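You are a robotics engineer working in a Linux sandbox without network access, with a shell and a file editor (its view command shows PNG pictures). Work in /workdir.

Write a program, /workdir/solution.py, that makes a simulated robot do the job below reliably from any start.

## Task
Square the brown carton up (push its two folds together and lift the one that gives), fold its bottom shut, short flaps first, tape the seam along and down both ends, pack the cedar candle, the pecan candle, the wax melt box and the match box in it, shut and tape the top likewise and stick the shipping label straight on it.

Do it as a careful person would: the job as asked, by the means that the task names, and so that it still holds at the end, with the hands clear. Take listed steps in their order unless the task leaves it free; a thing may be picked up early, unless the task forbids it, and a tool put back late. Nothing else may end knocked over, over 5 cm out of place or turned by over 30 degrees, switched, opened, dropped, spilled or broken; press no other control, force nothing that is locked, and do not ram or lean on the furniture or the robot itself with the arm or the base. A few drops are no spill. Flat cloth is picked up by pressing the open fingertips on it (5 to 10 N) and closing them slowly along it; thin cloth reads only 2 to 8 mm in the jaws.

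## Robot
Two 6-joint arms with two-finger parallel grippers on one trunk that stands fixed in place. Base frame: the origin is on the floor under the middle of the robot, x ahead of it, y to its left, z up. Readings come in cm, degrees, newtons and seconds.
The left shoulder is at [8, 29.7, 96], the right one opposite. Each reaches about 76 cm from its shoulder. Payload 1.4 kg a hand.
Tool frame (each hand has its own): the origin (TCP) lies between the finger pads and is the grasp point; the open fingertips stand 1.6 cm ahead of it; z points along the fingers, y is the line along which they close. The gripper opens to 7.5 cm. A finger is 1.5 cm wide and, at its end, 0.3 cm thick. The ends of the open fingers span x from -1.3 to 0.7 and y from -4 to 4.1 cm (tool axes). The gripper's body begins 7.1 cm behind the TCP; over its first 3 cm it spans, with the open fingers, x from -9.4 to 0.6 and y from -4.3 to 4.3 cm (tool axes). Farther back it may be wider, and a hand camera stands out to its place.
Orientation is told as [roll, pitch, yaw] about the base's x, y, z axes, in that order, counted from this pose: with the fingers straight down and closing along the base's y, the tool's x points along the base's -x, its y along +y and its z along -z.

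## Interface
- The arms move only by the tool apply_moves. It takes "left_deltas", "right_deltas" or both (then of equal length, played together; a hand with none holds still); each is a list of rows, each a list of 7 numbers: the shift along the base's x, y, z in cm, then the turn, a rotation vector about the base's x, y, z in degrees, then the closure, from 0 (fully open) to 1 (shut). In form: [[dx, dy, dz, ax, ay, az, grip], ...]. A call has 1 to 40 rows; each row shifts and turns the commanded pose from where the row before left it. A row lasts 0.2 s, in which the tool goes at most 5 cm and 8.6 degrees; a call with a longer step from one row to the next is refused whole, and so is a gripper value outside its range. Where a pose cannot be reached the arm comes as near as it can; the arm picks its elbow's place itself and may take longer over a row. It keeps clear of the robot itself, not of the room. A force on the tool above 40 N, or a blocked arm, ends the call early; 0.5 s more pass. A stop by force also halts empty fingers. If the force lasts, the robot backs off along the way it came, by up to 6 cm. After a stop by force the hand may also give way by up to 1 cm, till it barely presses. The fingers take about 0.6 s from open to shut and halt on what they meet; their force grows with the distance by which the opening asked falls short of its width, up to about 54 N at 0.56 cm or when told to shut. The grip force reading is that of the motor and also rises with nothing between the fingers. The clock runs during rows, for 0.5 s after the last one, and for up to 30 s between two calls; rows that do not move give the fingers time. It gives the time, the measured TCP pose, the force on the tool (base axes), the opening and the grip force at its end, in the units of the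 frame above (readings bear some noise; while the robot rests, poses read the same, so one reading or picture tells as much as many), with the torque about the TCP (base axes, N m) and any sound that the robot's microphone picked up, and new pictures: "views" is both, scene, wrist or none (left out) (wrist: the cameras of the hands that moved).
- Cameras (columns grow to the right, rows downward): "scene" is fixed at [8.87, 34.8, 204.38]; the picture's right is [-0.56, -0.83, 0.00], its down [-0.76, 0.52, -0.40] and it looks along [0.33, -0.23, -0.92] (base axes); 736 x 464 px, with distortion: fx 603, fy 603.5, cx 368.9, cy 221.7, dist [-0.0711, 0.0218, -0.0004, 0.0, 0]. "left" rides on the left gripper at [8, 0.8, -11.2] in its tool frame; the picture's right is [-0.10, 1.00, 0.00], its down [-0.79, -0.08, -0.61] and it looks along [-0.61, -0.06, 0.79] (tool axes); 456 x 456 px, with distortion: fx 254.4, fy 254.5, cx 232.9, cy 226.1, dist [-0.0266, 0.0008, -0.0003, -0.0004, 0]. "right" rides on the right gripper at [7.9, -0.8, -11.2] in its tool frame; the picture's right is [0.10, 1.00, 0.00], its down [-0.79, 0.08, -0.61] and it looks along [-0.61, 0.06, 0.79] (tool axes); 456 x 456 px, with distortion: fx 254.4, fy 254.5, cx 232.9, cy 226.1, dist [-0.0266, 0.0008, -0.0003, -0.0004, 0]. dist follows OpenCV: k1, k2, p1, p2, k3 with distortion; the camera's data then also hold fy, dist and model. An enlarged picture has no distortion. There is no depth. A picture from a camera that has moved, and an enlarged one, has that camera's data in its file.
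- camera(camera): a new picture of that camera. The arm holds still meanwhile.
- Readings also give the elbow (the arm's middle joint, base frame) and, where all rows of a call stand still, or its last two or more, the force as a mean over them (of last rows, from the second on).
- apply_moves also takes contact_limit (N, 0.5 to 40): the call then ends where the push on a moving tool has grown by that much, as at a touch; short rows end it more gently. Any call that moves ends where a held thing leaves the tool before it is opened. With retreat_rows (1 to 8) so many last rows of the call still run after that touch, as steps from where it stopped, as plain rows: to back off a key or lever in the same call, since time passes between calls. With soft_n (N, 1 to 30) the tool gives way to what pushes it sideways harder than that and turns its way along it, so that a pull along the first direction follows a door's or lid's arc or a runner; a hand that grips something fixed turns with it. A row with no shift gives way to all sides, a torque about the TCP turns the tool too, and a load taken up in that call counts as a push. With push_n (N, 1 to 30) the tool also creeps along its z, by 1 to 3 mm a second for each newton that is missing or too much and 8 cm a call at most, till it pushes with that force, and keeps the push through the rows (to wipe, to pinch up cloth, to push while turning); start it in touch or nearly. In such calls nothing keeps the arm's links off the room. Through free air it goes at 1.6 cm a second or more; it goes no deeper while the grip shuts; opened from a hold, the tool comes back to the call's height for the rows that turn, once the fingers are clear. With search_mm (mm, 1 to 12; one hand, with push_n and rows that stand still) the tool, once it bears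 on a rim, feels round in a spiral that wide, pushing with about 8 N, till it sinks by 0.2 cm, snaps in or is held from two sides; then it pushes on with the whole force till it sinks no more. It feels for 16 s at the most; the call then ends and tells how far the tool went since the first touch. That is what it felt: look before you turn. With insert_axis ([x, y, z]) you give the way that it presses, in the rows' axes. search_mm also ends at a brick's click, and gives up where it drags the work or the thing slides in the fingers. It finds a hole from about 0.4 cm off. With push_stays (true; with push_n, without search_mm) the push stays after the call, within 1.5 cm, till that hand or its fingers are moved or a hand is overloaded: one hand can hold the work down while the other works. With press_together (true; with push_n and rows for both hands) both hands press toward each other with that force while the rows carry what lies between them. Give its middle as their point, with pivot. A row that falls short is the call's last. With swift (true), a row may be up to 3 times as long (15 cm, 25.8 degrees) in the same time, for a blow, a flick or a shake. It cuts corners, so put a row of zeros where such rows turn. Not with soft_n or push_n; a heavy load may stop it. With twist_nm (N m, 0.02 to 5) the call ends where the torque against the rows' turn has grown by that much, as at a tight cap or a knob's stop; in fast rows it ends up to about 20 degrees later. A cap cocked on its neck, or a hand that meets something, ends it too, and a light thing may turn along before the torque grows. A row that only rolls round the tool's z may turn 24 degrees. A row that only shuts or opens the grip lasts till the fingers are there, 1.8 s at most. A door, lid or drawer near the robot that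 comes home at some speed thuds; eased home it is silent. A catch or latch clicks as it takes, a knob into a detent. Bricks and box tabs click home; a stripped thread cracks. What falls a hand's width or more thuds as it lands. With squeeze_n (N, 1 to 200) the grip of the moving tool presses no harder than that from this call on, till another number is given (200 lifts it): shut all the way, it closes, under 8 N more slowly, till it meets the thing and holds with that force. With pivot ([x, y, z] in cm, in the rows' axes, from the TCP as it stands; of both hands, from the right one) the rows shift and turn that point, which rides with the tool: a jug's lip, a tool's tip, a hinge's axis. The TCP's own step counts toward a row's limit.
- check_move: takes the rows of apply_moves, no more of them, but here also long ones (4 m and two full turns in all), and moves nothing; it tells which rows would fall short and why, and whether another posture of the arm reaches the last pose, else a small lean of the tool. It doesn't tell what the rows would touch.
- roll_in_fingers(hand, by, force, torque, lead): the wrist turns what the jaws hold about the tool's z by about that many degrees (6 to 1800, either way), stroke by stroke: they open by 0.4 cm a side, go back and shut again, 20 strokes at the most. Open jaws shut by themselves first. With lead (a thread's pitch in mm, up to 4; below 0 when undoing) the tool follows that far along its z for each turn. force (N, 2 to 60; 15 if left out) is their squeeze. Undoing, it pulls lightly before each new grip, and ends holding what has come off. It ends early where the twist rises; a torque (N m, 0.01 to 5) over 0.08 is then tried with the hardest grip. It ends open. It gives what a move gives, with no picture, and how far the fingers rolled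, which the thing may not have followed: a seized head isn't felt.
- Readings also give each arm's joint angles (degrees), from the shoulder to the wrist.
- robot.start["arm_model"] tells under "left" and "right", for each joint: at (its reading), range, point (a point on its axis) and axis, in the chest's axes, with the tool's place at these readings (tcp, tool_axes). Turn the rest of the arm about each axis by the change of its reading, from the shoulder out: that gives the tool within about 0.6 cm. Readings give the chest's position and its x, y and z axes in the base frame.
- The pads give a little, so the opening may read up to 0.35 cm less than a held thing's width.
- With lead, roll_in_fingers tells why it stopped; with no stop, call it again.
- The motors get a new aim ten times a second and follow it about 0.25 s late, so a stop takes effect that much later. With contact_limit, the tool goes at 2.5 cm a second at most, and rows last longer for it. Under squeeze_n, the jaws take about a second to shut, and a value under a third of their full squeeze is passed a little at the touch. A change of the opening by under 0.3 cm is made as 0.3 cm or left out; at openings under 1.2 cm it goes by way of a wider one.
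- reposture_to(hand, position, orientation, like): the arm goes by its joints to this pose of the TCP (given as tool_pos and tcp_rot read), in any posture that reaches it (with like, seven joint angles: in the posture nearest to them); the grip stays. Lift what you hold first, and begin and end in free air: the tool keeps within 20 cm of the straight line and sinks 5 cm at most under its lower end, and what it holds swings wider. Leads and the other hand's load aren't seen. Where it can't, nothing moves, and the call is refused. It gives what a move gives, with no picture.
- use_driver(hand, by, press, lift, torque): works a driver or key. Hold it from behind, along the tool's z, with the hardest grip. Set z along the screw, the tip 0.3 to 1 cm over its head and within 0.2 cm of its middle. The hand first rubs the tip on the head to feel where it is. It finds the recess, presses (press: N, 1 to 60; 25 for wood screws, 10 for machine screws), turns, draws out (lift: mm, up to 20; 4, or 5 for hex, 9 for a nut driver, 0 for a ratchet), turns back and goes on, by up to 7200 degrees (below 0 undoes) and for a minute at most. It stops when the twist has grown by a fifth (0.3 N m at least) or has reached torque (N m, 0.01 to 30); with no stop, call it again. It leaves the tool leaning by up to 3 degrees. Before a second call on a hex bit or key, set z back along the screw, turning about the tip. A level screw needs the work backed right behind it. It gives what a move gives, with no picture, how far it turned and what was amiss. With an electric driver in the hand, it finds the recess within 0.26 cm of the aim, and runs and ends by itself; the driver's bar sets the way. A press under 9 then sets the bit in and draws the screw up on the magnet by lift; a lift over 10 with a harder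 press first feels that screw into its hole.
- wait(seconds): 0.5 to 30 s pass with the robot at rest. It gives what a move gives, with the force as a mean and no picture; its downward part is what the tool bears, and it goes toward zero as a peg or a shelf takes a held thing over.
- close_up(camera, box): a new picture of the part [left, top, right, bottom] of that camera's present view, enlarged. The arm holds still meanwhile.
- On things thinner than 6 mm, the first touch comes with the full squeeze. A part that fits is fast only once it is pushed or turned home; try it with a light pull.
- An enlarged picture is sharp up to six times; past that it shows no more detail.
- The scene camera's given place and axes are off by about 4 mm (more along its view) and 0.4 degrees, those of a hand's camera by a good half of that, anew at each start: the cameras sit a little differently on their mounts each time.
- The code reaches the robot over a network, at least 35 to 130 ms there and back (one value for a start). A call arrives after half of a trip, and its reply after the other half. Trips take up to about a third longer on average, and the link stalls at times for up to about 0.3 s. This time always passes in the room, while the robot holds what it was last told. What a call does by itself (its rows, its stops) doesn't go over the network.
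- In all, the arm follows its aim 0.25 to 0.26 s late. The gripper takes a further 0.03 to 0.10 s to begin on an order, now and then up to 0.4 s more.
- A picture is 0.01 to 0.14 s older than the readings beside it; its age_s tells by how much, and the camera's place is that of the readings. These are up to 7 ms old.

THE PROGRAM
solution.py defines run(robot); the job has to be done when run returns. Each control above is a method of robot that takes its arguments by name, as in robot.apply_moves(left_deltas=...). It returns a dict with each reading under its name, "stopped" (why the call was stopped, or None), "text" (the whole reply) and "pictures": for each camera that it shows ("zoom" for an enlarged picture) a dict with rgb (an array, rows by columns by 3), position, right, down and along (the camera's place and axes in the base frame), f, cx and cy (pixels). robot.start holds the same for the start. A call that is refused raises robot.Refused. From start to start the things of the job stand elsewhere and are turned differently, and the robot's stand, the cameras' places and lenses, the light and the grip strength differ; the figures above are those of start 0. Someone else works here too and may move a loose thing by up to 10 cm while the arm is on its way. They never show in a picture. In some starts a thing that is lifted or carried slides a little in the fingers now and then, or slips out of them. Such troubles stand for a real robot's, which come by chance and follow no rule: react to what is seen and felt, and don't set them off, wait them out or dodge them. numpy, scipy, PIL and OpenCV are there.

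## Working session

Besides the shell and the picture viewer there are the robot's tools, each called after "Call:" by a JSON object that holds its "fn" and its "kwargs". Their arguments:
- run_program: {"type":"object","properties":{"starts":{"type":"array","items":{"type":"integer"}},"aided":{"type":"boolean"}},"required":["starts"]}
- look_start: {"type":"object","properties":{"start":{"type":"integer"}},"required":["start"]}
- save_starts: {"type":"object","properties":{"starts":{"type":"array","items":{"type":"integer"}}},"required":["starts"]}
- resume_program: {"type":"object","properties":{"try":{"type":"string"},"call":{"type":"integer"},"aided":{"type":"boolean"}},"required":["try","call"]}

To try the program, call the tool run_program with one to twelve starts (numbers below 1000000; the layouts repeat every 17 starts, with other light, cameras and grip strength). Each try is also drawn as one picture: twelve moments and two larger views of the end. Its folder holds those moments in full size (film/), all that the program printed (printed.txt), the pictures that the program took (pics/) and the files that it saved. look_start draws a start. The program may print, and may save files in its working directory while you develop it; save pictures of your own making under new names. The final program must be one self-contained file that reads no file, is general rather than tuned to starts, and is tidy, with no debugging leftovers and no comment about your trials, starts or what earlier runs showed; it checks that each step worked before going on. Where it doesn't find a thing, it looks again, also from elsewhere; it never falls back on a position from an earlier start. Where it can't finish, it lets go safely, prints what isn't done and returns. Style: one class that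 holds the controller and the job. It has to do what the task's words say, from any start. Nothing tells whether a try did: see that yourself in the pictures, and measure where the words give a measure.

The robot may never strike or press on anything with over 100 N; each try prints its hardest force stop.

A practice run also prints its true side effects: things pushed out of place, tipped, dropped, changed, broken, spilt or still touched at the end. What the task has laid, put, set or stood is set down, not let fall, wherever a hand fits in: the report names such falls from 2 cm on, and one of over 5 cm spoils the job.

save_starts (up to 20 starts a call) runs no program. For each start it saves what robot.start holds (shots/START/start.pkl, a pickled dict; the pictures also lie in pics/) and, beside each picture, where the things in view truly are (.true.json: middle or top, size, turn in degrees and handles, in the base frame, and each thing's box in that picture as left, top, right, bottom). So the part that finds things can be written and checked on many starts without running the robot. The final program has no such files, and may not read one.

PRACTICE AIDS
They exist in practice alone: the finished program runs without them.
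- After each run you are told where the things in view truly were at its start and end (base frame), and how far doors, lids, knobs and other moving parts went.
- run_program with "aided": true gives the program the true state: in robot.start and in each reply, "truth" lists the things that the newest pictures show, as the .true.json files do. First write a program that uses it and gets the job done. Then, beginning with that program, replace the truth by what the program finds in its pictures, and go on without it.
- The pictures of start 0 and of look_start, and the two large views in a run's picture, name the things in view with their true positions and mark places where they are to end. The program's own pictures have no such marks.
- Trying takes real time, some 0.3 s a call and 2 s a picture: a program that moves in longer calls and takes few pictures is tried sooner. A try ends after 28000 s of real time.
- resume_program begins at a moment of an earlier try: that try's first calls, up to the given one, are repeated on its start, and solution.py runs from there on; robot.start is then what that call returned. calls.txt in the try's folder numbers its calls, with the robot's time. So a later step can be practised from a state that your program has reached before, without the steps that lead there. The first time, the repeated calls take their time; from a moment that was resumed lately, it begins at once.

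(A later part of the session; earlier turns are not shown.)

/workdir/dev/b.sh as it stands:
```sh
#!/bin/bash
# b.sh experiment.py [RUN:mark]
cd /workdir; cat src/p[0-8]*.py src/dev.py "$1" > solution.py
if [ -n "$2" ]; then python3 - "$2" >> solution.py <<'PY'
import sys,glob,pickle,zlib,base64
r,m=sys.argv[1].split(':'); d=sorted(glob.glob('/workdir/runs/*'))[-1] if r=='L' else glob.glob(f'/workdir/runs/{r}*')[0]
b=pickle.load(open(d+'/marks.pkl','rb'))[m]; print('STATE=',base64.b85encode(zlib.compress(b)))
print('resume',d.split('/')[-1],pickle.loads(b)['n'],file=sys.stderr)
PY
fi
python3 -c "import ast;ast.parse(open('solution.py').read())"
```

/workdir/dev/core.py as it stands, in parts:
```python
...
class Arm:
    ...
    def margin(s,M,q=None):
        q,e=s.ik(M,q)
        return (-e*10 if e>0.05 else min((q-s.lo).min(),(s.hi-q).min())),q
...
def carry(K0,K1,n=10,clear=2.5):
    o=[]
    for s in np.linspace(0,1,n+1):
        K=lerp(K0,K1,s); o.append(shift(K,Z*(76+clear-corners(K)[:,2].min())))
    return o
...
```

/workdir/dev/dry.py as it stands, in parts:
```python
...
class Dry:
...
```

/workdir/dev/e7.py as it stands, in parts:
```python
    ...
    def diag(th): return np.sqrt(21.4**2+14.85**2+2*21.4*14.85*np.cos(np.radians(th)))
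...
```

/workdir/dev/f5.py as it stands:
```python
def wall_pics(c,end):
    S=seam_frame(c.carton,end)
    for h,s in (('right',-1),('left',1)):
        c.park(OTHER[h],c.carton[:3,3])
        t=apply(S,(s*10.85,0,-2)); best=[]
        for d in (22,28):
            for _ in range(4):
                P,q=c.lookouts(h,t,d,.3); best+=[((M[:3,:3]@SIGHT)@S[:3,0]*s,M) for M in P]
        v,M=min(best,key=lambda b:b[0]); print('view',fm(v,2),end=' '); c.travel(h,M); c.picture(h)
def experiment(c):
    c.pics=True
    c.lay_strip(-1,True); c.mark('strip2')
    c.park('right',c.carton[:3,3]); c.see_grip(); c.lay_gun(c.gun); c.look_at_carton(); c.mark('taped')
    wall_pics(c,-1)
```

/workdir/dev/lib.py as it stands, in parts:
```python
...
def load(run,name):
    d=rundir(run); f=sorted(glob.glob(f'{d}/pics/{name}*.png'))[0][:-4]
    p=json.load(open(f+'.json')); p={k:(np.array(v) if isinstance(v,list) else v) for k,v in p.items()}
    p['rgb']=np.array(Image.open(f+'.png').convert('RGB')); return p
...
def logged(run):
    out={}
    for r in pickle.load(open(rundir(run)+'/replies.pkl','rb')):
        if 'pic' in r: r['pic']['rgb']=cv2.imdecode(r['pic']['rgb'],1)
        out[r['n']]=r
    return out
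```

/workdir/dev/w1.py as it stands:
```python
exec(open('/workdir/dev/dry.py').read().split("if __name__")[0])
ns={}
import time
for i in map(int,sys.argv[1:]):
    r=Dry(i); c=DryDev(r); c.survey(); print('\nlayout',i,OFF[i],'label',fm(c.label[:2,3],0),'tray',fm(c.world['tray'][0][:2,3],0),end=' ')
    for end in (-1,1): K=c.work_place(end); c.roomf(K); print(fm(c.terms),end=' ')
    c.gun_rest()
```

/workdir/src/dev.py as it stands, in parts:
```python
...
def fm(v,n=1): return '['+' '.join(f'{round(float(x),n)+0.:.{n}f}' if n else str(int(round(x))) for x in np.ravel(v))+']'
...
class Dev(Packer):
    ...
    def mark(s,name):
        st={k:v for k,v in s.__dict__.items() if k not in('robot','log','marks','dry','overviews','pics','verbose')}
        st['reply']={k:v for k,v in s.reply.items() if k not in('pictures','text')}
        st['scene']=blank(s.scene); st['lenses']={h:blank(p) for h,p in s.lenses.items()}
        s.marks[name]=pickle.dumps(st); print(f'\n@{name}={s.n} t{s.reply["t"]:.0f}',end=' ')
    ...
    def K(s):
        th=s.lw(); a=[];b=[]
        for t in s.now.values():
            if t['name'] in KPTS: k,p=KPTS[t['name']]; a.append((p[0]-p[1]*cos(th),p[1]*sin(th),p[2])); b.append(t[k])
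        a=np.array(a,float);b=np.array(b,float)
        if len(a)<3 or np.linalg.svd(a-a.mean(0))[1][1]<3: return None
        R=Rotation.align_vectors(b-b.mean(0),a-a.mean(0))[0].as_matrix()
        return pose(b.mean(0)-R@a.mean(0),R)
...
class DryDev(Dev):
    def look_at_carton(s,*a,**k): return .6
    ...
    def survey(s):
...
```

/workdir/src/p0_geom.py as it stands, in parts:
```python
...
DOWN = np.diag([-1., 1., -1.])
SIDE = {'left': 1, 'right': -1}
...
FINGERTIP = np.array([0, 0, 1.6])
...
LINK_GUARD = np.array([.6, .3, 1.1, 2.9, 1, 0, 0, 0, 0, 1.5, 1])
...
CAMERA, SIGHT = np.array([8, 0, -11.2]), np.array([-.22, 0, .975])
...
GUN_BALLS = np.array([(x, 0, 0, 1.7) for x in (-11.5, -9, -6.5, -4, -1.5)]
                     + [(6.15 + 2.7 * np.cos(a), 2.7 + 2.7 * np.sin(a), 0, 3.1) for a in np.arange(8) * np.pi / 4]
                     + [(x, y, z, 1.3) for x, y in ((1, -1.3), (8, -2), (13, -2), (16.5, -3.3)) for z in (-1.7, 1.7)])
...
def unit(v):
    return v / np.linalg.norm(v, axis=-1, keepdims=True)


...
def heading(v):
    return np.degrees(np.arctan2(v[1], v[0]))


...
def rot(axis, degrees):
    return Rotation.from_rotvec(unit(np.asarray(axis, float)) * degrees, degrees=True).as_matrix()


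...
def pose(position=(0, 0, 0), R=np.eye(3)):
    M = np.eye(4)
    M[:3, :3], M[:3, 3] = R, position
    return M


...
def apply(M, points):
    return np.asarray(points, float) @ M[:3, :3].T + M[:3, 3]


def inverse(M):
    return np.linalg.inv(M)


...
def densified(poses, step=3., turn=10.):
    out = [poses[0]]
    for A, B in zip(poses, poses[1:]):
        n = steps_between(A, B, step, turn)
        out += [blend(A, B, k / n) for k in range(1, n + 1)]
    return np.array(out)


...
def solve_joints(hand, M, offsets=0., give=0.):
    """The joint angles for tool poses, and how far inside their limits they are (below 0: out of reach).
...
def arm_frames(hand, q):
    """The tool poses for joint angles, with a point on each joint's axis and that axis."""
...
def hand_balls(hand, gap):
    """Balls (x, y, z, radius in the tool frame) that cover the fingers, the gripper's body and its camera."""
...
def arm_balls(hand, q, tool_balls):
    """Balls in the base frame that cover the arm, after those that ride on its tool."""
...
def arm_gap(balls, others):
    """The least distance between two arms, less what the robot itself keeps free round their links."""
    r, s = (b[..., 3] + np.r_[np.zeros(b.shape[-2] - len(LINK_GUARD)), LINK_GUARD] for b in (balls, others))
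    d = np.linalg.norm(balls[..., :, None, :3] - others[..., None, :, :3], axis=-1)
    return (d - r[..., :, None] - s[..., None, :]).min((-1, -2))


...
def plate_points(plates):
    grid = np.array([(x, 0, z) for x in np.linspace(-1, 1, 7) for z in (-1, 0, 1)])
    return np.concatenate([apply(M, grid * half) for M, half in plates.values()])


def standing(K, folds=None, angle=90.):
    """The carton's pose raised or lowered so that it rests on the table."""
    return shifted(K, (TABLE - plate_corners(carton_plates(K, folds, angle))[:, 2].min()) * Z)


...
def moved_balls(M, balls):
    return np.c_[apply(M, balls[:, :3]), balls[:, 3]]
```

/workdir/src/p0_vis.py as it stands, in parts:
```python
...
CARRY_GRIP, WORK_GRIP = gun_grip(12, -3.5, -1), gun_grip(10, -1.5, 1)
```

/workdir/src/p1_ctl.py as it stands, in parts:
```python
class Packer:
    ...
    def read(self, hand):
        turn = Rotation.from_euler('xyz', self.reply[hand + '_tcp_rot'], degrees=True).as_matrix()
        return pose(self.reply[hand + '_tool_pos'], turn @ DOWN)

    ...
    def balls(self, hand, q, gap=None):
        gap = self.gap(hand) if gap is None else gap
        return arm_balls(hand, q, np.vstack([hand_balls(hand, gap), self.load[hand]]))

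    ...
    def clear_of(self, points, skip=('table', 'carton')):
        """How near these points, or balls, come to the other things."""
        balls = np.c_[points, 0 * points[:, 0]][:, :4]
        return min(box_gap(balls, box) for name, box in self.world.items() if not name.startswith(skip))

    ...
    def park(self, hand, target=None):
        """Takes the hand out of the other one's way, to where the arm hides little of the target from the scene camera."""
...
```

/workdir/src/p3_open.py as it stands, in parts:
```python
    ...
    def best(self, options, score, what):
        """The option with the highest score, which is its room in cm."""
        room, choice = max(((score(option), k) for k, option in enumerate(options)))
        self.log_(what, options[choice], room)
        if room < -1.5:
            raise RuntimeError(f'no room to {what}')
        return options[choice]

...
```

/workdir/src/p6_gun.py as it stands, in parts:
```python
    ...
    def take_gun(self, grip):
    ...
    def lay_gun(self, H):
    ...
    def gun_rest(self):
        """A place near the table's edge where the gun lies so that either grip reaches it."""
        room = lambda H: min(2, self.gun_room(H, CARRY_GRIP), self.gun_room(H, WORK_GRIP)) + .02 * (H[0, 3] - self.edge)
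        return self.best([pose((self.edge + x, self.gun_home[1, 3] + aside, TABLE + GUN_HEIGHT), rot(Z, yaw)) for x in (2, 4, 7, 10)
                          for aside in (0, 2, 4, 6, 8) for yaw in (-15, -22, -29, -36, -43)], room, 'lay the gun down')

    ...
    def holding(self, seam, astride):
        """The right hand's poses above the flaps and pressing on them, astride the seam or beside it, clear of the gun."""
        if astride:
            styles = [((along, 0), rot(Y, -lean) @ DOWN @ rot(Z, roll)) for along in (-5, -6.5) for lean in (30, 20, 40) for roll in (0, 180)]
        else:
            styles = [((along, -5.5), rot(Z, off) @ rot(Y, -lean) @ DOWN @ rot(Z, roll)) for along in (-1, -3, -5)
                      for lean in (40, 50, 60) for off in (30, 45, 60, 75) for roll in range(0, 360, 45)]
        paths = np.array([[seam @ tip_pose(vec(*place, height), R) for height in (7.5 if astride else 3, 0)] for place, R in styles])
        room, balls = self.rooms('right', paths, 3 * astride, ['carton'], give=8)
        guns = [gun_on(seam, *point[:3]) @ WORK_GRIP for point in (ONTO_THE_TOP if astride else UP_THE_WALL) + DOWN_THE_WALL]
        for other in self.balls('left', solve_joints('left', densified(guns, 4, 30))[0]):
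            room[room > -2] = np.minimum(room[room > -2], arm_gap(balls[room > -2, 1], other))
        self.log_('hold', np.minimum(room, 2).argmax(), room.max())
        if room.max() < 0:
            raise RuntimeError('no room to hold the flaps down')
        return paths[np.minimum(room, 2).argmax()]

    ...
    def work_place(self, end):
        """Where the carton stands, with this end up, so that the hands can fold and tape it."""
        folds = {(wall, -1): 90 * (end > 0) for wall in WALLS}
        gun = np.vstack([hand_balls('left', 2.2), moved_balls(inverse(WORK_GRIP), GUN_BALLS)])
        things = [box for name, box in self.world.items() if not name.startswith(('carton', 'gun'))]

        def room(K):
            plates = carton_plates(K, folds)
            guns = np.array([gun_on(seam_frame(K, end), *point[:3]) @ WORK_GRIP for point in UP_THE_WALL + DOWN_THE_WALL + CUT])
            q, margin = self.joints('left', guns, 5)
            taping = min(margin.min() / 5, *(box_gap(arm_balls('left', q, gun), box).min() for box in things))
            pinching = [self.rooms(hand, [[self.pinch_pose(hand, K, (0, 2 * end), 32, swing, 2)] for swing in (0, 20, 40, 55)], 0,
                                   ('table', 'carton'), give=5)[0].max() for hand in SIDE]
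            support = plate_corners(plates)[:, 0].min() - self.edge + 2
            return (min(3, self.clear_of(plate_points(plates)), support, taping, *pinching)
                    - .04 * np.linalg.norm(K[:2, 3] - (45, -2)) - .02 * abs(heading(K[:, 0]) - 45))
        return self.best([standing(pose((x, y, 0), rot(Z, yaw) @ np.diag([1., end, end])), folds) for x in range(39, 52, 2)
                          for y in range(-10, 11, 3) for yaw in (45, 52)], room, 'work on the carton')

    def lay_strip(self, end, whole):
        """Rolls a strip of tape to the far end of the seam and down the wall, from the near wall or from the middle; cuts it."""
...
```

```bash
cd /workdir && ls runs/062_start5 && python3 - <<'E'
exec(open('/workdir/dev/lib.py').read())
import re
P=pickle.load(open('runs/062_start5/probe.pkl','rb'))
names='wrist mid pitch elbow knee f2 f4 f6 f8 u2 u4'.split()
def nm(i,n): return names[i-n+11] if i>=n-11 else f'h{i}'
seen=0
for sent,d,t in P:
    if 'other arm' in t:
        if not seen: print(t[:600]); seen=1
        m=re.search(r'[Rr]ows? (\d+)[^.;]*other arm',t); k=int(m.group(1))
        B={}
        for h in SIDE:
            M=sent[h].copy()
            for _ in range(k): M=pose(M[:3,3]+d[h][:3],Rotation.from_rotvec(d[h][3:],degrees=True).as_matrix()@M[:3,:3])
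            B[h]=arm_balls(h,solve_joints(h,M)[0],hand_balls(h,2.2*(h=='left')))
        D=np.linalg.norm(B['left'][:,None,:3]-B['right'][None,:,:3],axis=-1)-B['left'][:,None,3]-B['right'][None,:,3]
        print(k,[(nm(i,len(D)),nm(j,len(D)),round(D[i,j],1)) for i,j in zip(*np.unravel_index(np.argsort(D.ravel())[:3],D.shape))])
E
```

```text
calls.txt
film
film.png
marks.pkl
printed.txt
probe.pkl
replies.pkl
solution.py
left hand would fall short: row 11, 12, 23, 26, 27, 28, 29, 30 (row 11: the arm would meet the other arm; short by 0.3 cm and 1.0 degrees; no clear posture reaches the last pose from here)
11 [('h0', 'f6', np.float64(1.9)), ('h1', 'f6', np.float64(2.0)), ('h6', 'f6', np.float64(2.7))]
12 [('h12', 'elbow', np.float64(7.0)), ('h6', 'elbow', np.float64(7.0)), ('h11', 'elbow', np.float64(7.0))]
28 [('h12', 'pitch', np.float64(2.6)), ('h18', 'pitch', np.float64(2.8)), ('h25', 'pitch', np.float64(3.1))]
7 [('h1', 'elbow', np.float64(7.1)), ('h0', 'elbow', np.float64(7.1)), ('h0', 'f4', np.float64(7.1))]
14 [('h6', 'f4', np.float64(3.5)), ('h12', 'f4', np.float64(3.5)), ('h0', 'f4', np.float64(3.8))]
22 [('h25', 'f4', np.float64(5.2)), ('h25', 'f2', np.float64(5.6)), ('h25', 'elbow', np.float64(5.9))]
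8 [('h0', 'f4', np.float64(6.4)), ('h1', 'f4', np.float64(6.6)), ('h6', 'f4', np.float64(7.1))]
12 [('h0', 'f4', np.float64(6.7)), ('h1', 'f4', np.float64(7.0)), ('h6', 'f4', np.float64(7.6))]
10 [('h0', 'f4', np.float64(6.4)), ('h1', 'f4', np.float64(6.5)), ('h0', 'f2', np.float64(6.8))]
6 [('h0', 'f4', np.float64(5.9)), ('h1', 'f4', np.float64(6.0)), ('h0', 'f2', np.float64(6.1))]
25 [('h1', 'f2', np.float64(-2.1)), ('h0', 'f2', np.float64(-1.4)), ('h4', 'f2', np.float64(-1.4))]
6 [('h0', 'f4', np.float64(5.7)), ('h1', 'f4', np.float64(5.8)), ('h0', 'f2', np.float64(5.9))]
7 [('h1', 'elbow', np.float64(6.2)), ('h0', 'f2', np.float64(6.3)), ('h0', 'elbow', np.float64(6.3))]
11 [('h0', 'f6', np.float64(4.7)), ('h6', 'f6', np.float64(4.7)), ('h18', 'f4', np.float64(4.8))]
9 [('h0', 'f4', np.float64(4.9)), ('h1', 'f4', np.float64(5.0)), ('h0', 'f2', np.float64(5.5))]
8 [('h1', 'elbow', np.float64(5.3)), ('h0', 'elbow', np.float64(5.4)), ('h4', 'elbow', np.float64(5.6))]
12 [('h0', 'f4', np.float64(5.1)), ('h1', 'f4', np.float64(5.3)), ('h6', 'f4', np.float64(6.0))]
15 [('h0', 'f4', np.float64(5.8)), ('h1', 'f4', np.float64(6.0)), ('h16', 'elbow', np.float64(6.2))]
10 [('h0', 'f4', np.float64(4.8)), ('h1', 'f4', np.float64(5.0)), ('h6', 'f4', np.float64(5.0))]
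28 [('h15', 'h32', np.float64(-0.1)), ('h14', 'h32', np.float64(0.5)), ('h3', 'h43', np.float64(0.5))]
```

```bash
cd /workdir && python3 - <<'E'
exec(open('/workdir/dev/lib.py').read())
import re
P=pickle.load(open('runs/062_start5/probe.pkl','rb'))
def geo(sent,d,k):
    out={}
    for h in SIDE:
        M=sent[h].copy()
        for _ in range(k): M=pose(M[:3,3]+d[h][:3],Rotation.from_rotvec(d[h][3:],degrees=True).as_matrix()@M[:3,:3])
        out[h]=M
    _,pts,ax=arm_frames('right',solve_joints('right',out['right'])[0]); e,p=pts[2],pts[3]
    al=unit(p-e); F=inverse(pose(e,np.column_stack([al,ax[2],np.cross(al,ax[2])])))
    M=out['left']; G=moved_balls(F@M@inverse(WORK_GRIP),GUN_BALLS)
    hb=moved_balls(F@M,hand_balls('left',2.2))
    def dist(b):
        dd=np.linalg.norm(b[:,:3]-np.c_[b[:,0].clip(0,25.2),0*b[:,:2]],axis=1)-b[:,3]; return dd.min(),dd.argmin()
    rb=arm_balls('right',solve_joints('right',out['right'])[0],hand_balls('right',0)); g=moved_balls(M@inverse(WORK_GRIP),GUN_BALLS)
    gg=(np.linalg.norm(g[:,None,:3]-rb[None,:,:3],axis=-1)-g[:,None,3]-rb[None,:,3]).min()
    return fm(apply(F@M,FINGERTIP)),fm(dist(hb)),fm(dist(G)),fm(gg),dist(hb)[0],gg
free=[]
for sent,d,t in P:
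    if 'other arm' in t:
        k=int(re.search(r'[Rr]ows? (\d+)[^.;]*other arm',t).group(1)); print(k,*geo(sent,d,k)[:4])
    elif 'short' not in t: free.append(min((geo(sent,d,k) for k in range(0,31,3)),key=lambda g:g[4]))
print('free')
for g in sorted(free,key=lambda g:g[4])[:8]: print(*g[:4])
for g in sorted(free,key=lambda g:g[5])[:4]: print(*g[:4])
E
```

```text
11 [16.6 6.6 0.6] [5.6 1.0] [3.0 8.0] [-1.5]
12 [8.9 9.9 -3.5] [9.5 0.0] [7.8 8.0] [4.2]
28 [23.4 5.6 -7.5] [6.7 12.0] [4.2 1.0] [-0.2]
7 [8.5 10.3 -1.5] [9.6 0.0] [6.6 8.0] [2.4]
14 [13.0 6.9 -1.4] [6.2 0.0] [6.1 3.0] [1.7]
22 [17.5 6.7 -7.9] [7.6 25.0] [5.2 0.0] [1.2]
8 [10.5 9.6 -2.1] [9.0 1.0] [5.9 8.0] [2.5]
12 [10.5 9.7 -2.4] [9.1 0.0] [7.1 8.0] [4.7]
10 [9.5 9.7 -1.3] [9.0 1.0] [4.8 8.0] [0.8]
6 [9.2 9.8 0.1] [8.8 1.0] [5.2 8.0] [2.1]
25 [7.2 1.3 6.3] [5.6 3.0] [-2.3 11.0] [-4.4]
6 [9.1 9.5 0.1] [8.6 1.0] [4.7 8.0] [1.0]
7 [7.6 10.1 -0.1] [9.2 1.0] [5.3 8.0] [1.1]
11 [16.0 7.7 -3.7] [7.3 0.0] [7.0 8.0] [2.6]
9 [10.1 9.3 1.1] [8.3 1.0] [3.6 8.0] [1.4]
8 [6.1 10.0 -0.5] [9.1 1.0] [5.4 8.0] [0.5]
12 [10.7 8.5 -1.1] [7.8 1.0] [5.8 8.0] [1.6]
15 [9.1 9.2 -1.6] [8.3 1.0] [3.4 8.0] [-0.5]
10 [12.5 9.0 -0.4] [7.9 1.0] [4.7 8.0] [3.7]
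28 [21.4 4.6 -9.8] [9.8 0.0] [8.2 8.0] [-1.6]
free
[-0.5 3.3 5.4] [5.0 1.0] [-0.2 8.0] [-5.2]
[-1.5 4.9 -2.1] [5.4 0.0] [4.8 13.0] [-6.4]
[2.5 4.4 5.7] [6.4 1.0] [-1.6 8.0] [-6.6]
[30.5 5.8 -2.8] [6.6 5.0] [4.4 8.0] [-2.8]
[15.1 -0.6 7.8] [6.7 3.0] [-2.9 12.0] [-6.4]
[1.2 6.6 -5.3] [7.2 0.0] [6.9 3.0] [-4.8]
[23.0 5.1 -6.4] [7.4 0.0] [6.5 2.0] [3.0]
[15.6 6.5 -5.6] [7.6 0.0] [6.3 8.0] [1.3]
[2.5 4.4 5.7] [6.4 1.0] [-1.6 8.0] [-6.6]
[15.1 -0.6 7.8] [6.7 3.0] [-2.9 12.0] [-6.4]
[-1.5 4.9 -2.1] [5.4 0.0] [4.8 13.0] [-6.4]
[-0.5 3.3 5.4] [5.0 1.0] [-0.2 8.0] [-5.2]
```

```bash
cd /workdir && python3 - <<'E'
exec(open('/workdir/dev/lib.py').read())
import re
P=pickle.load(open('runs/062_start5/probe.pkl','rb'))
names='wrist mid pitch elbow knee f2 f4 f6 f8 u2 u4'.split()
def nm(i,n): return names[i-n+11] if i>=n-11 else f'h{i}'
def geo(sent,d,k):
    out={}
    for h in SIDE:
        M=sent[h].copy()
        for _ in range(k*(h=='left')): M=pose(M[:3,3]+d[h][:3],Rotation.from_rotvec(d[h][3:],degrees=True).as_matrix()@M[:3,:3])
        out[h]=M
    B={h:arm_balls(h,solve_joints(h,out[h])[0],hand_balls(h,2.2*(h=='left'))) for h in SIDE}
    D=np.linalg.norm(B['left'][:,None,:3]-B['right'][None,:,:3],axis=-1)-B['left'][:,None,3]-B['right'][None,:,3]
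    i,j=np.unravel_index(D.argmin(),D.shape)
    _,pts,ax=arm_frames('right',solve_joints('right',out['right'])[0]); e,p=pts[2],pts[3]
    al=unit(p-e); F=inverse(pose(e,np.column_stack([al,ax[2],np.cross(al,ax[2])])))
    return round(float(D.min()),1),nm(i,len(D)),nm(j,len(D)),fm(apply(F,B['left'][i,:3])),fm(arm_gap(B['left'],B['right']))
free=[]
for n,(sent,d,t) in enumerate(P):
    if 'other arm' in t:
        k=int(re.search(r'[Rr]ow (\d+): the arm would meet the other arm',t).group(1)); print(n,t[:5],k,*geo(sent,d,k))
    elif 'fall short' not in t: free.append(min((geo(sent,d,k) for k in range(0,31,2))))
print('free')
for g in sorted(free)[:8]: print(*g)
E
```

```text
8 left  11 2.5 h0 f4 [11.8 6.4 1.7] [2.5]
9 left  12 6.7 h6 elbow [6.3 10.0 -2.5] [3.8]
10 left  28 4.4 h2 h32 [21.2 9.4 -8.5] [4.4]
14 left  7 7.8 h0 f4 [8.3 10.5 -1.4] [5.3]
15 left  14 3.9 h12 f4 [10.8 8.0 1.0] [3.9]
17 left  22 4.2 h25 elbow [5.8 8.4 0.0] [1.3]
20 left  8 6.8 h1 elbow [7.4 9.3 -1.7] [3.9]
21 left  12 5.3 h0 elbow [5.4 8.9 -1.9] [2.4]
28 left  10 5.7 h0 f4 [10.2 8.4 -1.5] [5.0]
29 left  6 6.1 h0 f4 [7.9 9.2 0.3] [3.9]
30 left  25 2.9 h12 f4 [10.8 4.6 -2.4] [1.2]
35 left  6 5.9 h0 f4 [9.4 9.2 -0.3] [4.8]
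36 left  7 6.3 h0 f2 [7.4 9.3 -0.1] [3.7]
40 left  11 5.2 h30 elbow [3.3 10.9 -1.4] [2.3]
42 left  9 4.0 h0 f2 [7.3 7.5 1.6] [2.1]
46 left  8 7.0 h0 f4 [7.8 9.5 -1.5] [4.2]
49 left  12 4.9 h0 f4 [11.1 7.3 -2.0] [4.3]
51 left  15 7.0 h0 f6 [13.2 8.9 -3.8] [5.8]
52 left  10 4.3 h0 f4 [10.5 7.2 -0.9] [1.4]
55 left  28 4.2 h0 f8 [18.6 5.3 -5.0] [4.0]
free
-2.9 h3 f8 [20.2 0.7 2.1] [-2.9]
-2.8 h1 knee [-0.2 1.2 6.1] [-3.8]
-2.0 h0 knee [-0.4 1.3 4.0] [-4.3]
0.5 h1 u2 [-3.5 4.5 -3.2] [-1.8]
1.7 h0 u2 [-2.4 5.7 -5.2] [0.0]
2.6 h1 u2 [-0.5 5.3 -7.5] [0.9]
2.7 h0 elbow [-1.3 7.7 -1.3] [-0.2]
2.7 h1 f8 [21.8 6.1 3.9] [2.3]
```

```bash
cd /workdir && python3 - <<'E'
exec(open('/workdir/dev/lib.py').read())
import re
P=pickle.load(open('runs/062_start5/probe.pkl','rb'))
names='wrist mid pitch elbow knee f2 f4 f6 f8 u2 u4'.split()
def nm(i,n): return names[i-n+11] if i>=n-11 else f'h{i}'
def geo(sent,d,k):
    out={}
    for h in SIDE:
        M=sent[h].copy()
        for _ in range(k): M=pose(M[:3,3]+d[h][:3],Rotation.from_rotvec(d[h][3:],degrees=True).as_matrix()@M[:3,:3])
        out[h]=M
    B={h:arm_balls(h,solve_joints(h,out[h])[0],hand_balls(h,2.2*(h=='left'))) for h in SIDE}
    D=np.linalg.norm(B['left'][:,None,:3]-B['right'][None,:,:3],axis=-1)-B['left'][:,None,3]-B['right'][None,:,3]
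    i,j=np.unravel_index(D.argmin(),D.shape)
    cam=np.linalg.norm(apply(out['left'],CAMERA)-apply(out['right'],CAMERA))
    return round(float(D.min()),1),nm(i,len(D)),nm(j,len(D)),fm(out['left'][:3,3]),fm(cam),fm(D[-12].min()),fm(D[:,-12].min()),fm(D[-11:].min())
for n,(sent,d,t) in enumerate(P[:60]):
    if 'other arm' in t:
        k=int(re.search(r'[Rr]ow (\d+): the arm would meet the other arm',t).group(1)); print(n,'T',k,*geo(sent,d,k))
    elif n%2: print(n,'  free',*min((geo(sent,d,k) for k in range(0,31,2))),t[:60])
print(fm(P[0][0]['left'][:3]),fm(P[0][0]['right'][:3]))
E
```

```text
1   free 6.1 h0 elbow [28.1 -12.9 106.7] [29.6] [17.9] [15.9] [19.6] every row is in reach
3   free 7.4 h0 f4 [31.9 -12.7 116.1] [26.1] [16.7] [19.5] [18.3] every row is in reach
5   free 5.7 h1 elbow [24.0 -14.0 116.8] [32.2] [14.3] [24.9] [22.0] every row is in reach
7   free 7.5 h0 f4 [31.8 -12.3 117.0] [26.9] [16.3] [20.4] [18.5] every row is in reach
8 T 11 1.9 h0 f6 [34.9 -16.9 116.8] [19.7] [13.9] [16.6] [11.9]
9 T 12 7.0 h12 elbow [29.9 -15.0 112.0] [26.8] [14.4] [18.6] [15.2]
10 T 28 2.6 h12 pitch [42.2 -13.9 107.8] [20.7] [13.9] [9.7] [11.2]
11   free 7.4 h0 f4 [32.8 -12.4 117.1] [26.3] [16.4] [20.5] [18.7] every row is in reach
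13   free 3.2 h1 f4 [38.7 -16.7 120.9] [22.2] [10.5] [18.4] [16.6] left hand would fall short: row 30 (row 30: the arm is stret
14 T 7 7.1 h1 elbow [30.7 -13.4 113.8] [25.7] [15.7] [17.3] [17.0]
15 T 14 3.5 h6 f4 [36.0 -16.6 113.3] [25.7] [15.4] [16.8] [11.2]
17 T 22 5.2 h25 f4 [36.5 -17.0 108.2] [18.4] [16.1] [8.5] [11.1]
19   free 7.5 h0 f4 [31.8 -12.3 117.0] [26.9] [16.3] [20.4] [18.5] every row is in reach
20 T 8 6.4 h0 f4 [30.3 -14.6 114.1] [25.7] [14.5] [17.4] [16.7]
21 T 12 6.7 h0 f4 [28.3 -15.5 113.4] [26.0] [14.9] [20.2] [16.4]
23   free 5.2 h0 elbow [20.7 -15.5 113.8] [34.8] [16.9] [23.7] [17.3] every row is in reach
25   free 6.9 h1 h47 [37.7 -8.4 103.8] [17.7] [15.2] [6.9] [21.5] every row is in reach
27   free 0.1 h1 u2 [20.4 -21.2 112.8] [35.6] [8.5] [28.8] [16.7] every row is in reach
28 T 10 6.4 h0 f4 [33.2 -15.3 113.2] [23.3] [14.2] [16.5] [18.1]
29 T 6 5.9 h0 f4 [30.7 -14.7 115.5] [25.6] [14.6] [19.9] [16.5]
30 T 25 -2.1 h1 f2 [36.9 -21.6 110.3] [24.1] [3.4] [15.7] [11.7]
31   free 6.3 h1 f4 [37.6 -13.2 118.0] [20.6] [12.5] [17.8] [18.2] right hand would fall short: row 23, 25, 27 (row 23: joint 4
33   free -0.8 h9 h32 [43.3 -14.6 107.6] [19.9] [8.9] [5.7] [13.4] right hand would fall short: row 25, 27, 29 (row 25: joint 4
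35 T 6 5.7 h0 f4 [32.1 -14.5 114.9] [25.7] [14.1] [18.2] [16.0]
36 T 7 6.2 h1 elbow [30.1 -14.8 115.1] [27.1] [14.3] [20.1] [16.9]
37   free -2.1 h1 knee [24.9 -22.4 121.5] [36.3] [5.0] [29.7] [15.0] every row is in reach
39   free 6.4 h1 f6 [38.2 -11.8 119.9] [22.4] [17.2] [20.0] [18.4] every row is in reach
40 T 11 4.7 h0 f6 [34.1 -15.6 113.2] [21.1] [13.1] [13.3] [9.0]
41   free 6.3 h0 elbow [20.0 -13.1 115.1] [28.1] [15.8] [17.0] [20.2] every row is in reach
42 T 9 4.9 h0 f4 [30.3 -16.6 116.8] [27.3] [12.4] [21.5] [15.2]
43   free 4.7 h6 u2 [20.4 -19.9 110.8] [34.5] [13.7] [26.1] [16.2] every row is in reach
45   free 5.4 h0 f6 [37.9 -15.7 108.5] [18.4] [14.7] [9.6] [14.7] every row is in reach
46 T 8 5.3 h1 elbow [30.3 -14.5 114.0] [28.2] [14.4] [17.8] [15.7]
47   free 7.5 h0 f4 [31.8 -12.3 117.0] [26.9] [16.3] [20.4] [18.5] right hand would fall short: row 24, 26, 28, 30 (row 24: joi
49 T 12 5.1 h0 f4 [34.3 -16.1 113.1] [20.4] [16.3] [17.7] [16.1]
51 T 15 5.8 h0 f4 [35.5 -14.4 110.8] [20.5] [11.6] [11.9] [15.4]
52 T 10 4.8 h0 f4 [33.0 -16.4 114.3] [25.3] [12.0] [19.5] [11.6]
53   free 3.7 h0 pitch [34.6 -18.4 103.6] [18.0] [14.6] [7.7] [12.2] every row is in reach
55 T 28 -0.1 h15 h32 [41.9 -17.5 108.8] [9.5] [6.9] [3.9] [12.7]
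57   free 7.5 h0 f4 [31.8 -12.3 117.0] [26.9] [16.3] [20.4] [18.5] right hand would fall short: row 25, 27, 29 (row 25: joint 4
59   free -1.4 h0 knee [24.3 -22.6 120.0] [37.2] [8.4] [30.9] [14.7] every row is in reach
[-0.1 0.6 0.8 31.8 -0.1 0.8 -0.6 -12.3 -1.0 -0.2 0.0 117.0] [-0.8 -0.6 0.1 50.8 -0.2 0.5 0.8 -9.1 -0.5 0.7 -0.5 97.3]
```

```bash
cd /workdir && python3 - <<'E'
exec(open('/workdir/dev/lib.py').read())
P=pickle.load(open('runs/062_start5/probe.pkl','rb'))
L=logged('062')
for n,r in L.items():
    if 'left_tool_pos' in r: print(n,r['stopped'],[ (k,r[k]) for k in r if 'reach' in k],*[fm(r[h+k]) for h in SIDE for k in ('_tool_pos','_joint angles','_elbow')])
for h in SIDE: q=solve_joints(h,P[0][0][h])[0]; print(fm(q),fm(arm_frames(h,q)[1][2:5]))
print(P[37][2],P[37][1])
E
cat runs/061_start5/printed.txt | tail -12; tail -5 runs/061_start5/calls.txt
```

```text
270 None [] [33.5 -15.2 108.7] [66.0 9.2 0.0 107.5 -18.2 116.1 7.8] [8.5 24.3 122.1] [50.4 -8.9 95.3] [10.0 40.4 0.0 69.9 46.0 35.8 -9.2] [24.8 -26.7 116.1]
271 None [] [32.2 -13.4 116.3] [67.0 1.3 0.0 107.6 -20.2 117.8 7.7] [7.0 27.6 122.4] [50.4 -9.0 95.3] [10.0 40.4 0.0 69.9 46.0 35.9 -9.3] [24.8 -26.7 116.1]
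272 None [] [48.5 5.3 121.6] [22.2 -1.8 0.0 96.4 -2.1 73.7 30.4] [7.1 29.6 122.4] [50.4 -9.0 95.3] [10.0 40.4 0.0 69.8 46.0 35.9 -9.3] [24.8 -26.7 116.1]
[-66.9 -1.4 94.9 -4.8 27.4 -8.3] [6.5 28.8 122.4 16.4 5.6 120.9 19.3 -1.2 121.0]
[9.5 40.0 52.9 62.2 55.0 -8.9] [24.7 -26.9 116.2 49.6 -22.7 115.0 52.6 -22.2 108.3]
every row is in reach {'left': array([-0.26, -0.39,  0.17, -0.26,  0.03,  0.53]), 'right': array([ 0.21,  0.09, -0.03,  0.02, -0.19, -0.31])}
  File "solution.py", line 1693, in run
    try: experiment(c)
         ~~~~~~~~~~^^^
  File "solution.py", line 1726, in experiment
    c.lay_strip(-1,True); c.mark('strip2')
    ~~~~~~~~~~~^^^^^^^^^
  File "solution.py", line 1581, in lay_strip
    self.travel('left', self.roller_pose(seam, *away))
    ~~~~~~~~~~~^^^^^^^^^^^^^^^^^^^^^^^^^^^^^^^^^^^^^^^
  File "solution.py", line 907, in travel
    raise RuntimeError(f'the {hand} hand is held up on its way')
RuntimeError: the left hand is held up on its way
281 485.4 s close_up
282 493.8 s apply_moves
283 494.8 s apply_moves
284 495.7 s apply_moves
285 496.6 s apply_moves
```

```bash
cd /workdir && python3 - <<'E'
import re
s=open('src/p6_gun.py').read()
s=s.replace("""            styles = [((along, -5.5), rot(Z, off) @ rot(Y, -lean) @ DOWN @ rot(Z, roll)) for along in (-1, -3, -5)
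                      for lean in (40, 50, 60) for off in (30, 45, 60, 75) for roll in range(0, 360, 45)]""",
"""            styles = [((along, -5.5), rot(Z, off) @ rot(Y, -lean) @ DOWN @ rot(Z, roll)) for along in (-3, -5, -7)
                      for lean in (40, 50, 58) for off in (30, 45, 60) for roll in (45, 90)]""")
s=s.replace("""        for other in self.balls('left', solve_joints('left', densified(guns, 4, 30))[0]):
            room[room > -2] = np.minimum(room[room > -2], arm_gap(balls[room > -2, 1], other))
""","""        for q in solve_joints('left', densified(guns, 4, 30))[0]:
            bare = arm_gap(balls[:, 1, -len(LINK_GUARD):], arm_balls('left', q, hand_balls('left', 2)))
            room = np.minimum(room, np.minimum(bare - 5.5, arm_gap(balls[:, 1], self.balls('left', q))))
""")
s=s.replace("- .02 * abs(heading(K[:, 0]) - 45))","- .06 * heading(K[:, 0]) + 2)").replace("for yaw in (45, 52)]","for yaw in (36, 41, 46)]").replace("(45, -2))","(45, 0))")
s=s.replace("            return (min(3, self.clear_of(plate_points(plates)), support, taping, *pinching)","            self.terms = (self.clear_of(plate_points(plates)), support, margin.min() / 5, taping, *pinching)\n            return (min(3, self.clear_of(plate_points(plates)), support, taping, *pinching)").replace("        return self.best([standing(pose((x, y, 0)","        self.roomf = room\n        return self.best([standing(pose((x, y, 0)")
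open('src/p6_gun.py','w').write(s)
E
(python3 dev/w1.py 0 1 2 3 4 5 6 7 > /tmp/a.txt &  python3 dev/w1.py 8 9 10 11 12 13 14 15 16 > /tmp/b.txt; wait; cat /tmp/a.txt /tmp/b.txt | sed 's/work on the carton: //g; s/lay the gun down: //; s/ 88.5//g')
```

```text
layout 0 (0, 0) label [51 -30] tray [54 30] <[45.0 -1.0 88.4]36 2.8> [6.6 4.0 4.5 4.5 3.2 7.6] <[45.0 -7.0 81.3]36 2.6> [6.0 4.0 5.7 3.8 4.8 5.4] <[32.0 46.8 78.9]-43 2.0> 
layout 1 (-10, -5) label [41 -34] tray [44 25] <[39.0 -1.0 88.4]36 2.2> [2.6 8.0 4.5 4.2 5.9 5.9] <[41.0 -1.0 81.3]36 0.1> [0.4 10.0 4.5 1.0 4.0 2.6] <[22.0 47.8 78.9]-43 2.0> 
layout 2 (5, -5) label [54 -29] tray [59 26] <[49.0 -1.0]46 2.1> [4.5 3.2 6.0 6.0 6.6 9.0] <[49.0 -10.0 81.3]41 1.4> [2.5 3.1 7.1 3.8 2.3 8.1] <[37.0 46.6 78.9]-43 2.0> 
layout 3 (5, 5) label [54 -24] tray [59 36] <[49.0 -1.0]46 2.1> [3.6 3.2 6.0 6.0 6.6 9.0] <[49.0 -1.0 81.3]41 2.4> [4.5 3.1 5.2 3.8 4.1 8.3] <[37.0 57.5 78.9]-43 2.0> 
layout 4 (0, 5) label [49 -24] tray [54 35] <[45.0 -1.0 88.4]36 2.8> [5.7 4.0 4.5 4.5 3.2 7.6] <[45.0 -1.0 81.3]36 2.8> [5.7 4.0 4.5 3.8 4.0 5.4] <[32.0 52.5 78.9]-43 2.0> 
layout 5 (5, -5) label [49 -36] tray [58 25] <[49.0 -1.0]46 2.1> [4.1 3.2 6.0 6.0 6.6 9.0] <[49.0 -10.0 81.3]41 1.4> [5.5 3.1 7.1 3.8 2.3 6.7] <[37.0 48.0 78.9]-43 1.6> 
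layout 6 (-5, 0) label [46 -27] tray [46 30] <[43.0 -1.0 88.4]36 2.8> [3.6 7.0 4.5 4.5 5.9 7.1] <[43.0 -7.0 81.3]36 2.5> [3.4 7.0 5.8 2.9 4.4 3.8] <[32.0 51.2 78.9]-22 1.4> 
layout 7 (-5, 0) label [40 -34] tray [49 30] <[43.0 -1.0 88.4]36 2.8> [3.6 7.0 4.5 4.5 5.9 7.1] <[43.0 -7.0 81.3]36 2.5> [3.4 7.0 5.8 2.9 4.5 3.8] <[27.0 52.5 78.9]-43 2.0> 
layout 8 (-10, -5) label [34 -35] tray [35 23] <[39.0 -4.0 88.4]36 2.1> [2.6 8.0 5.2 4.2 6.3 7.2] <[41.0 -1.0 81.3]36 0.1> [0.4 10.0 4.5 1.0 4.6 2.6] <[30.0 44.9 78.9]-22 2.1> 
layout 9 (-10, 0) label [39 -30] tray [42 30] <[39.0 -1.0 88.4]36 2.2> [2.6 8.0 4.5 4.2 5.9 5.9] <[41.0 -1.0 81.3]36 0.1> [0.4 10.0 4.5 1.0 4.0 2.6] <[30.0 50.5 78.9]-15 2.0> 
layout 10 (0, -5) label [51 -30] tray [56 26] <[45.0 -1.0 88.4]36 2.8> [6.6 4.0 4.5 4.5 3.2 7.6] <[45.0 -10.0 81.3]36 2.4> [4.2 4.0 6.4 3.8 4.9 5.4] <[32.0 47.6 78.9]-43 2.0> 
layout 11 (-5, -5) label [41 -34] tray [49 25] <[43.0 -1.0 88.4]36 2.8> [3.6 7.0 4.5 4.5 5.9 7.1] <[43.0 -1.0 81.3]41 2.4> [3.5 7.1 5.2 3.0 4.3 4.2] <[27.0 43.8 78.9]-43 2.0> 
layout 12 (-5, 5) label [48 -23] tray [47 36] <[43.0 -1.0 88.4]36 2.8> [3.6 7.0 4.5 4.5 5.9 7.1] <[43.0 -1.0 81.3]36 2.7> [3.4 7.0 4.5 2.9 4.0 3.8] <[35.0 55.5 78.9]-15 1.7> 
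layout 13 (-5, 5) label [45 -26] tray [46 37] <[43.0 -1.0 88.4]36 2.8> [3.6 7.0 4.5 4.5 5.9 7.1] <[43.0 -1.0 81.3]36 2.7> [3.4 7.0 4.5 2.9 5.7 3.8] <[27.0 55.8 78.9]-15 1.3> 
layout 14 (-10, -5) label [34 -33] tray [35 24] <[39.0 -1.0 88.4]36 2.2> [2.6 8.0 4.5 4.2 5.9 5.9] <[41.0 -1.0 81.3]36 0.1> [0.4 10.0 4.5 1.0 4.6 2.6] <[27.0 45.8 78.9]-22 1.9> 
layout 15 (0, -5) label [47 -34] tray [45 26] <[45.0 -1.0 88.4]36 2.8> [5.5 4.0 4.5 4.5 3.2 7.6] <[45.0 -7.0 81.3]36 2.6> [6.4 4.0 5.7 3.8 3.1 5.4] <[34.0 47.5 78.9]-22 0.8> 
layout 16 (0, 10) label [51 -20] tray [54 40] <[45.0 -1.0 88.4]36 2.6> [2.8 4.0 4.5 4.5 3.2 7.6] <[45.0 2.0 81.3]36 2.8> [5.3 4.0 3.9 3.8 5.4 5.4] <[32.0 56.8 78.9]-43 2.0> 
```

```bash
cd /workdir && sed -i 's/- self.edge + 2$/- self.edge + 4/' src/p6_gun.py && python3 - <<'E'
s=open('/workdir/dev/f5.py').read()
s=s.replace("""    c.pics=True
    c.lay_strip(-1,True)""","""    c.carry(c.work_place(-1),(0,2),0); c.look_at_carton(doubt=3); c.mark('placed')
    c.park('right',c.carton[:3,3])
    c.take_gun(CARRY_GRIP); c.lay_gun(c.gun_rest()); c.take_gun(WORK_GRIP); c.mark('gun')
    c.lay_strip(-1,False); c.mark('strip1')
    c.pics=True
    c.lay_strip(-1,True)""")
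open('/workdir/dev/f5.py','w').write(s)
E
dev/b.sh dev/f5.py 057:foldback && time python3 dev/dry.py 5 -v | cut -c1-2500 | tail -12
```

```text
<work on the carton: [49.0 -1.0 88.5]46 2.1> <pinch: [32 60 60 40 -30 -30] 2.0 2.0> 196:l:carton left=-1.1 r:carton right=-0.7 l:carton front=-0.6 l:carton left -1=-1.1 l:carton front -1=-1.2 r:carton back=0.4 | 197:l:carton front=-0.6 l:carton front -1=-1.2 l:carton left=-1.1 l:carton left -1=-1.1 r:carton back=-0.8 r:carton right=-1.0 r:carton right -1=-0.6 r:carton back -1=-0.1 | 198:l:carton front=-0.2 l:carton front -1=0.3 l:carton left=-0.9 l:carton left -1=-0.4 r:carton back=-1.2 r:carton back -1=-0.8 r:carton right=-1.0 r:carton right -1=-0.6 | 199:l:carton left=-0.5 r:carton back=-1.2 r:carton back -1=-0.7 r:carton right=-1.1 r:carton right -1=-1.0 | 200:l:carton left=-0.1 r:carton back=-1.0 r:carton back -1=-0.5 r:carton right=-0.8 r:carton right -1=-0.9 | 201:l:carton left=0.5 r:carton back=-0.9 r:carton back -1=-0.7 r:carton right=-0.8 r:carton right -1=-1.3 | 202:r:carton back=-1.2 r:carton back -1=-1.4 r:carton right=-1.4 r:carton right -1=-1.4 (13 calls)resume 057_start5 189
Traceback (most recent call last):
  File "/workdir/dev/dry.py", line 43, in <module>
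    with contextlib.redirect_stdout(sys.stdout if '-v' in sys.argv else io.StringIO()): ns['run'](d)
                                                                                        ~~~~~~~~~^^^
  File "<string>", line 1696, in run
  File "<string>", line 1728, in experiment
  File "<string>", line 1618, in mark
AttributeError: Can't get local object 'Packer.work_place.<locals>.room'

real	0m3.759s
user	0m3.850s
sys	0m0.095s
```

```bash
cd /workdir && python3 - <<'E'
exec(open('/workdir/dev/dry.py').read().split("if __name__")[0])
ns={}
r=Dry(5); c=DryDev(r); c.survey(); c.work_place(-1); print()
for x,y,a in ((47,-1,41),(47,-4,41),(45,-1,41),(47,-4,36),(47,-1,46)):
    K=standing(pose((x,y,0),rot(Z,a)@np.diag([1.,-1,-1]))); print(x,y,a,fm(c.roomf(K)),fm(c.terms))
E
sed -i '/self.terms = /d; /self.roomf = room/d' src/p6_gun.py; grep -n "edge + " src/p6_gun.py
```

```text
<work on the carton: [47.0 -1.0 88.4]41 2.5> 
47 -1 41 [2.5] [4.4 3.1 5.2 5.2 6.2 9.0]
47 -4 41 [2.4] [7.4 3.1 5.9 5.9 6.5 9.0]
45 -1 41 [0.6] [4.5 1.1 5.2 5.2 6.2 9.0]
47 -4 36 [-19.1] [7.6 3.0 3.3 3.3 -18.8 9.0]
47 -1 46 [2.2] [4.2 3.2 6.0 6.0 6.6 9.0]
58:        return self.best([pose((self.edge + x, self.gun_home[1, 3] + aside, TABLE + GUN_HEIGHT), rot(Z, yaw)) for x in (2, 4, 7, 10)
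111:            support = plate_corners(plates)[:, 0].min() - self.edge + 4
```

```bash
cd /workdir && dev/b.sh dev/f5.py 057:foldback && time python3 dev/dry.py 5 -v | sed 's/[lr]:carton[a-z0-9 -]*=[-0-9.]* *//g' | cut -c1-1500 | tail -12
```

```text
<work on the carton: [49.0 -1.0 88.5]46 2.1> <pinch: [32 60 60 40 -30 -30] 2.0 2.0> 
@placed=202 t334 <lay the gun down: [37.5 48.6 78.9]-43 1.8> 
@gun=222 t334 <hold: [4] 4.0> <hold: [4] 4.0> 
@strip1=241 t334 <hold: [51] 0.8> <hold: [51] 0.8> 
@strip2=267 t334 
@taped=275 t334 view [-0.94] view [-0.53] 196:| 197:| 198:| 199:| 200:| 201:| 202:| 208:l:gun head=-0.4 | 209:l:gun head=-0.4 l:gun handle=-1.4 | 210:l:table=-2.0 | 213:l:table=-0.3 | 214:l:table=-0.2 | 215:l:table=-0.2 | 220:l:gun head=-0.1 | 221:l:gun head=-0.1 l:gun handle=-1.4 | 222:l:table=-0.8 | 226:| 227:| 228:| 231:| 232:| 233:| 234:| 235:| 236:| 237:| 238:| 239:| 240:| 241:| 243:r:j3=3.9 | 246:| 247:| 251:| 252:| 253:| 254:| 255:| 256:| 257:| 258:| 259:| 260:| 261:| 262:| 263:| 264:| 265:| 266:| 267:| 272:l:table=-0.3 | 273:l:table=-0.2 | 274:l:table=-0.2 (92 calls)resume 057_start5 189

real	0m11.223s
user	0m10.990s
sys	0m0.400s
```

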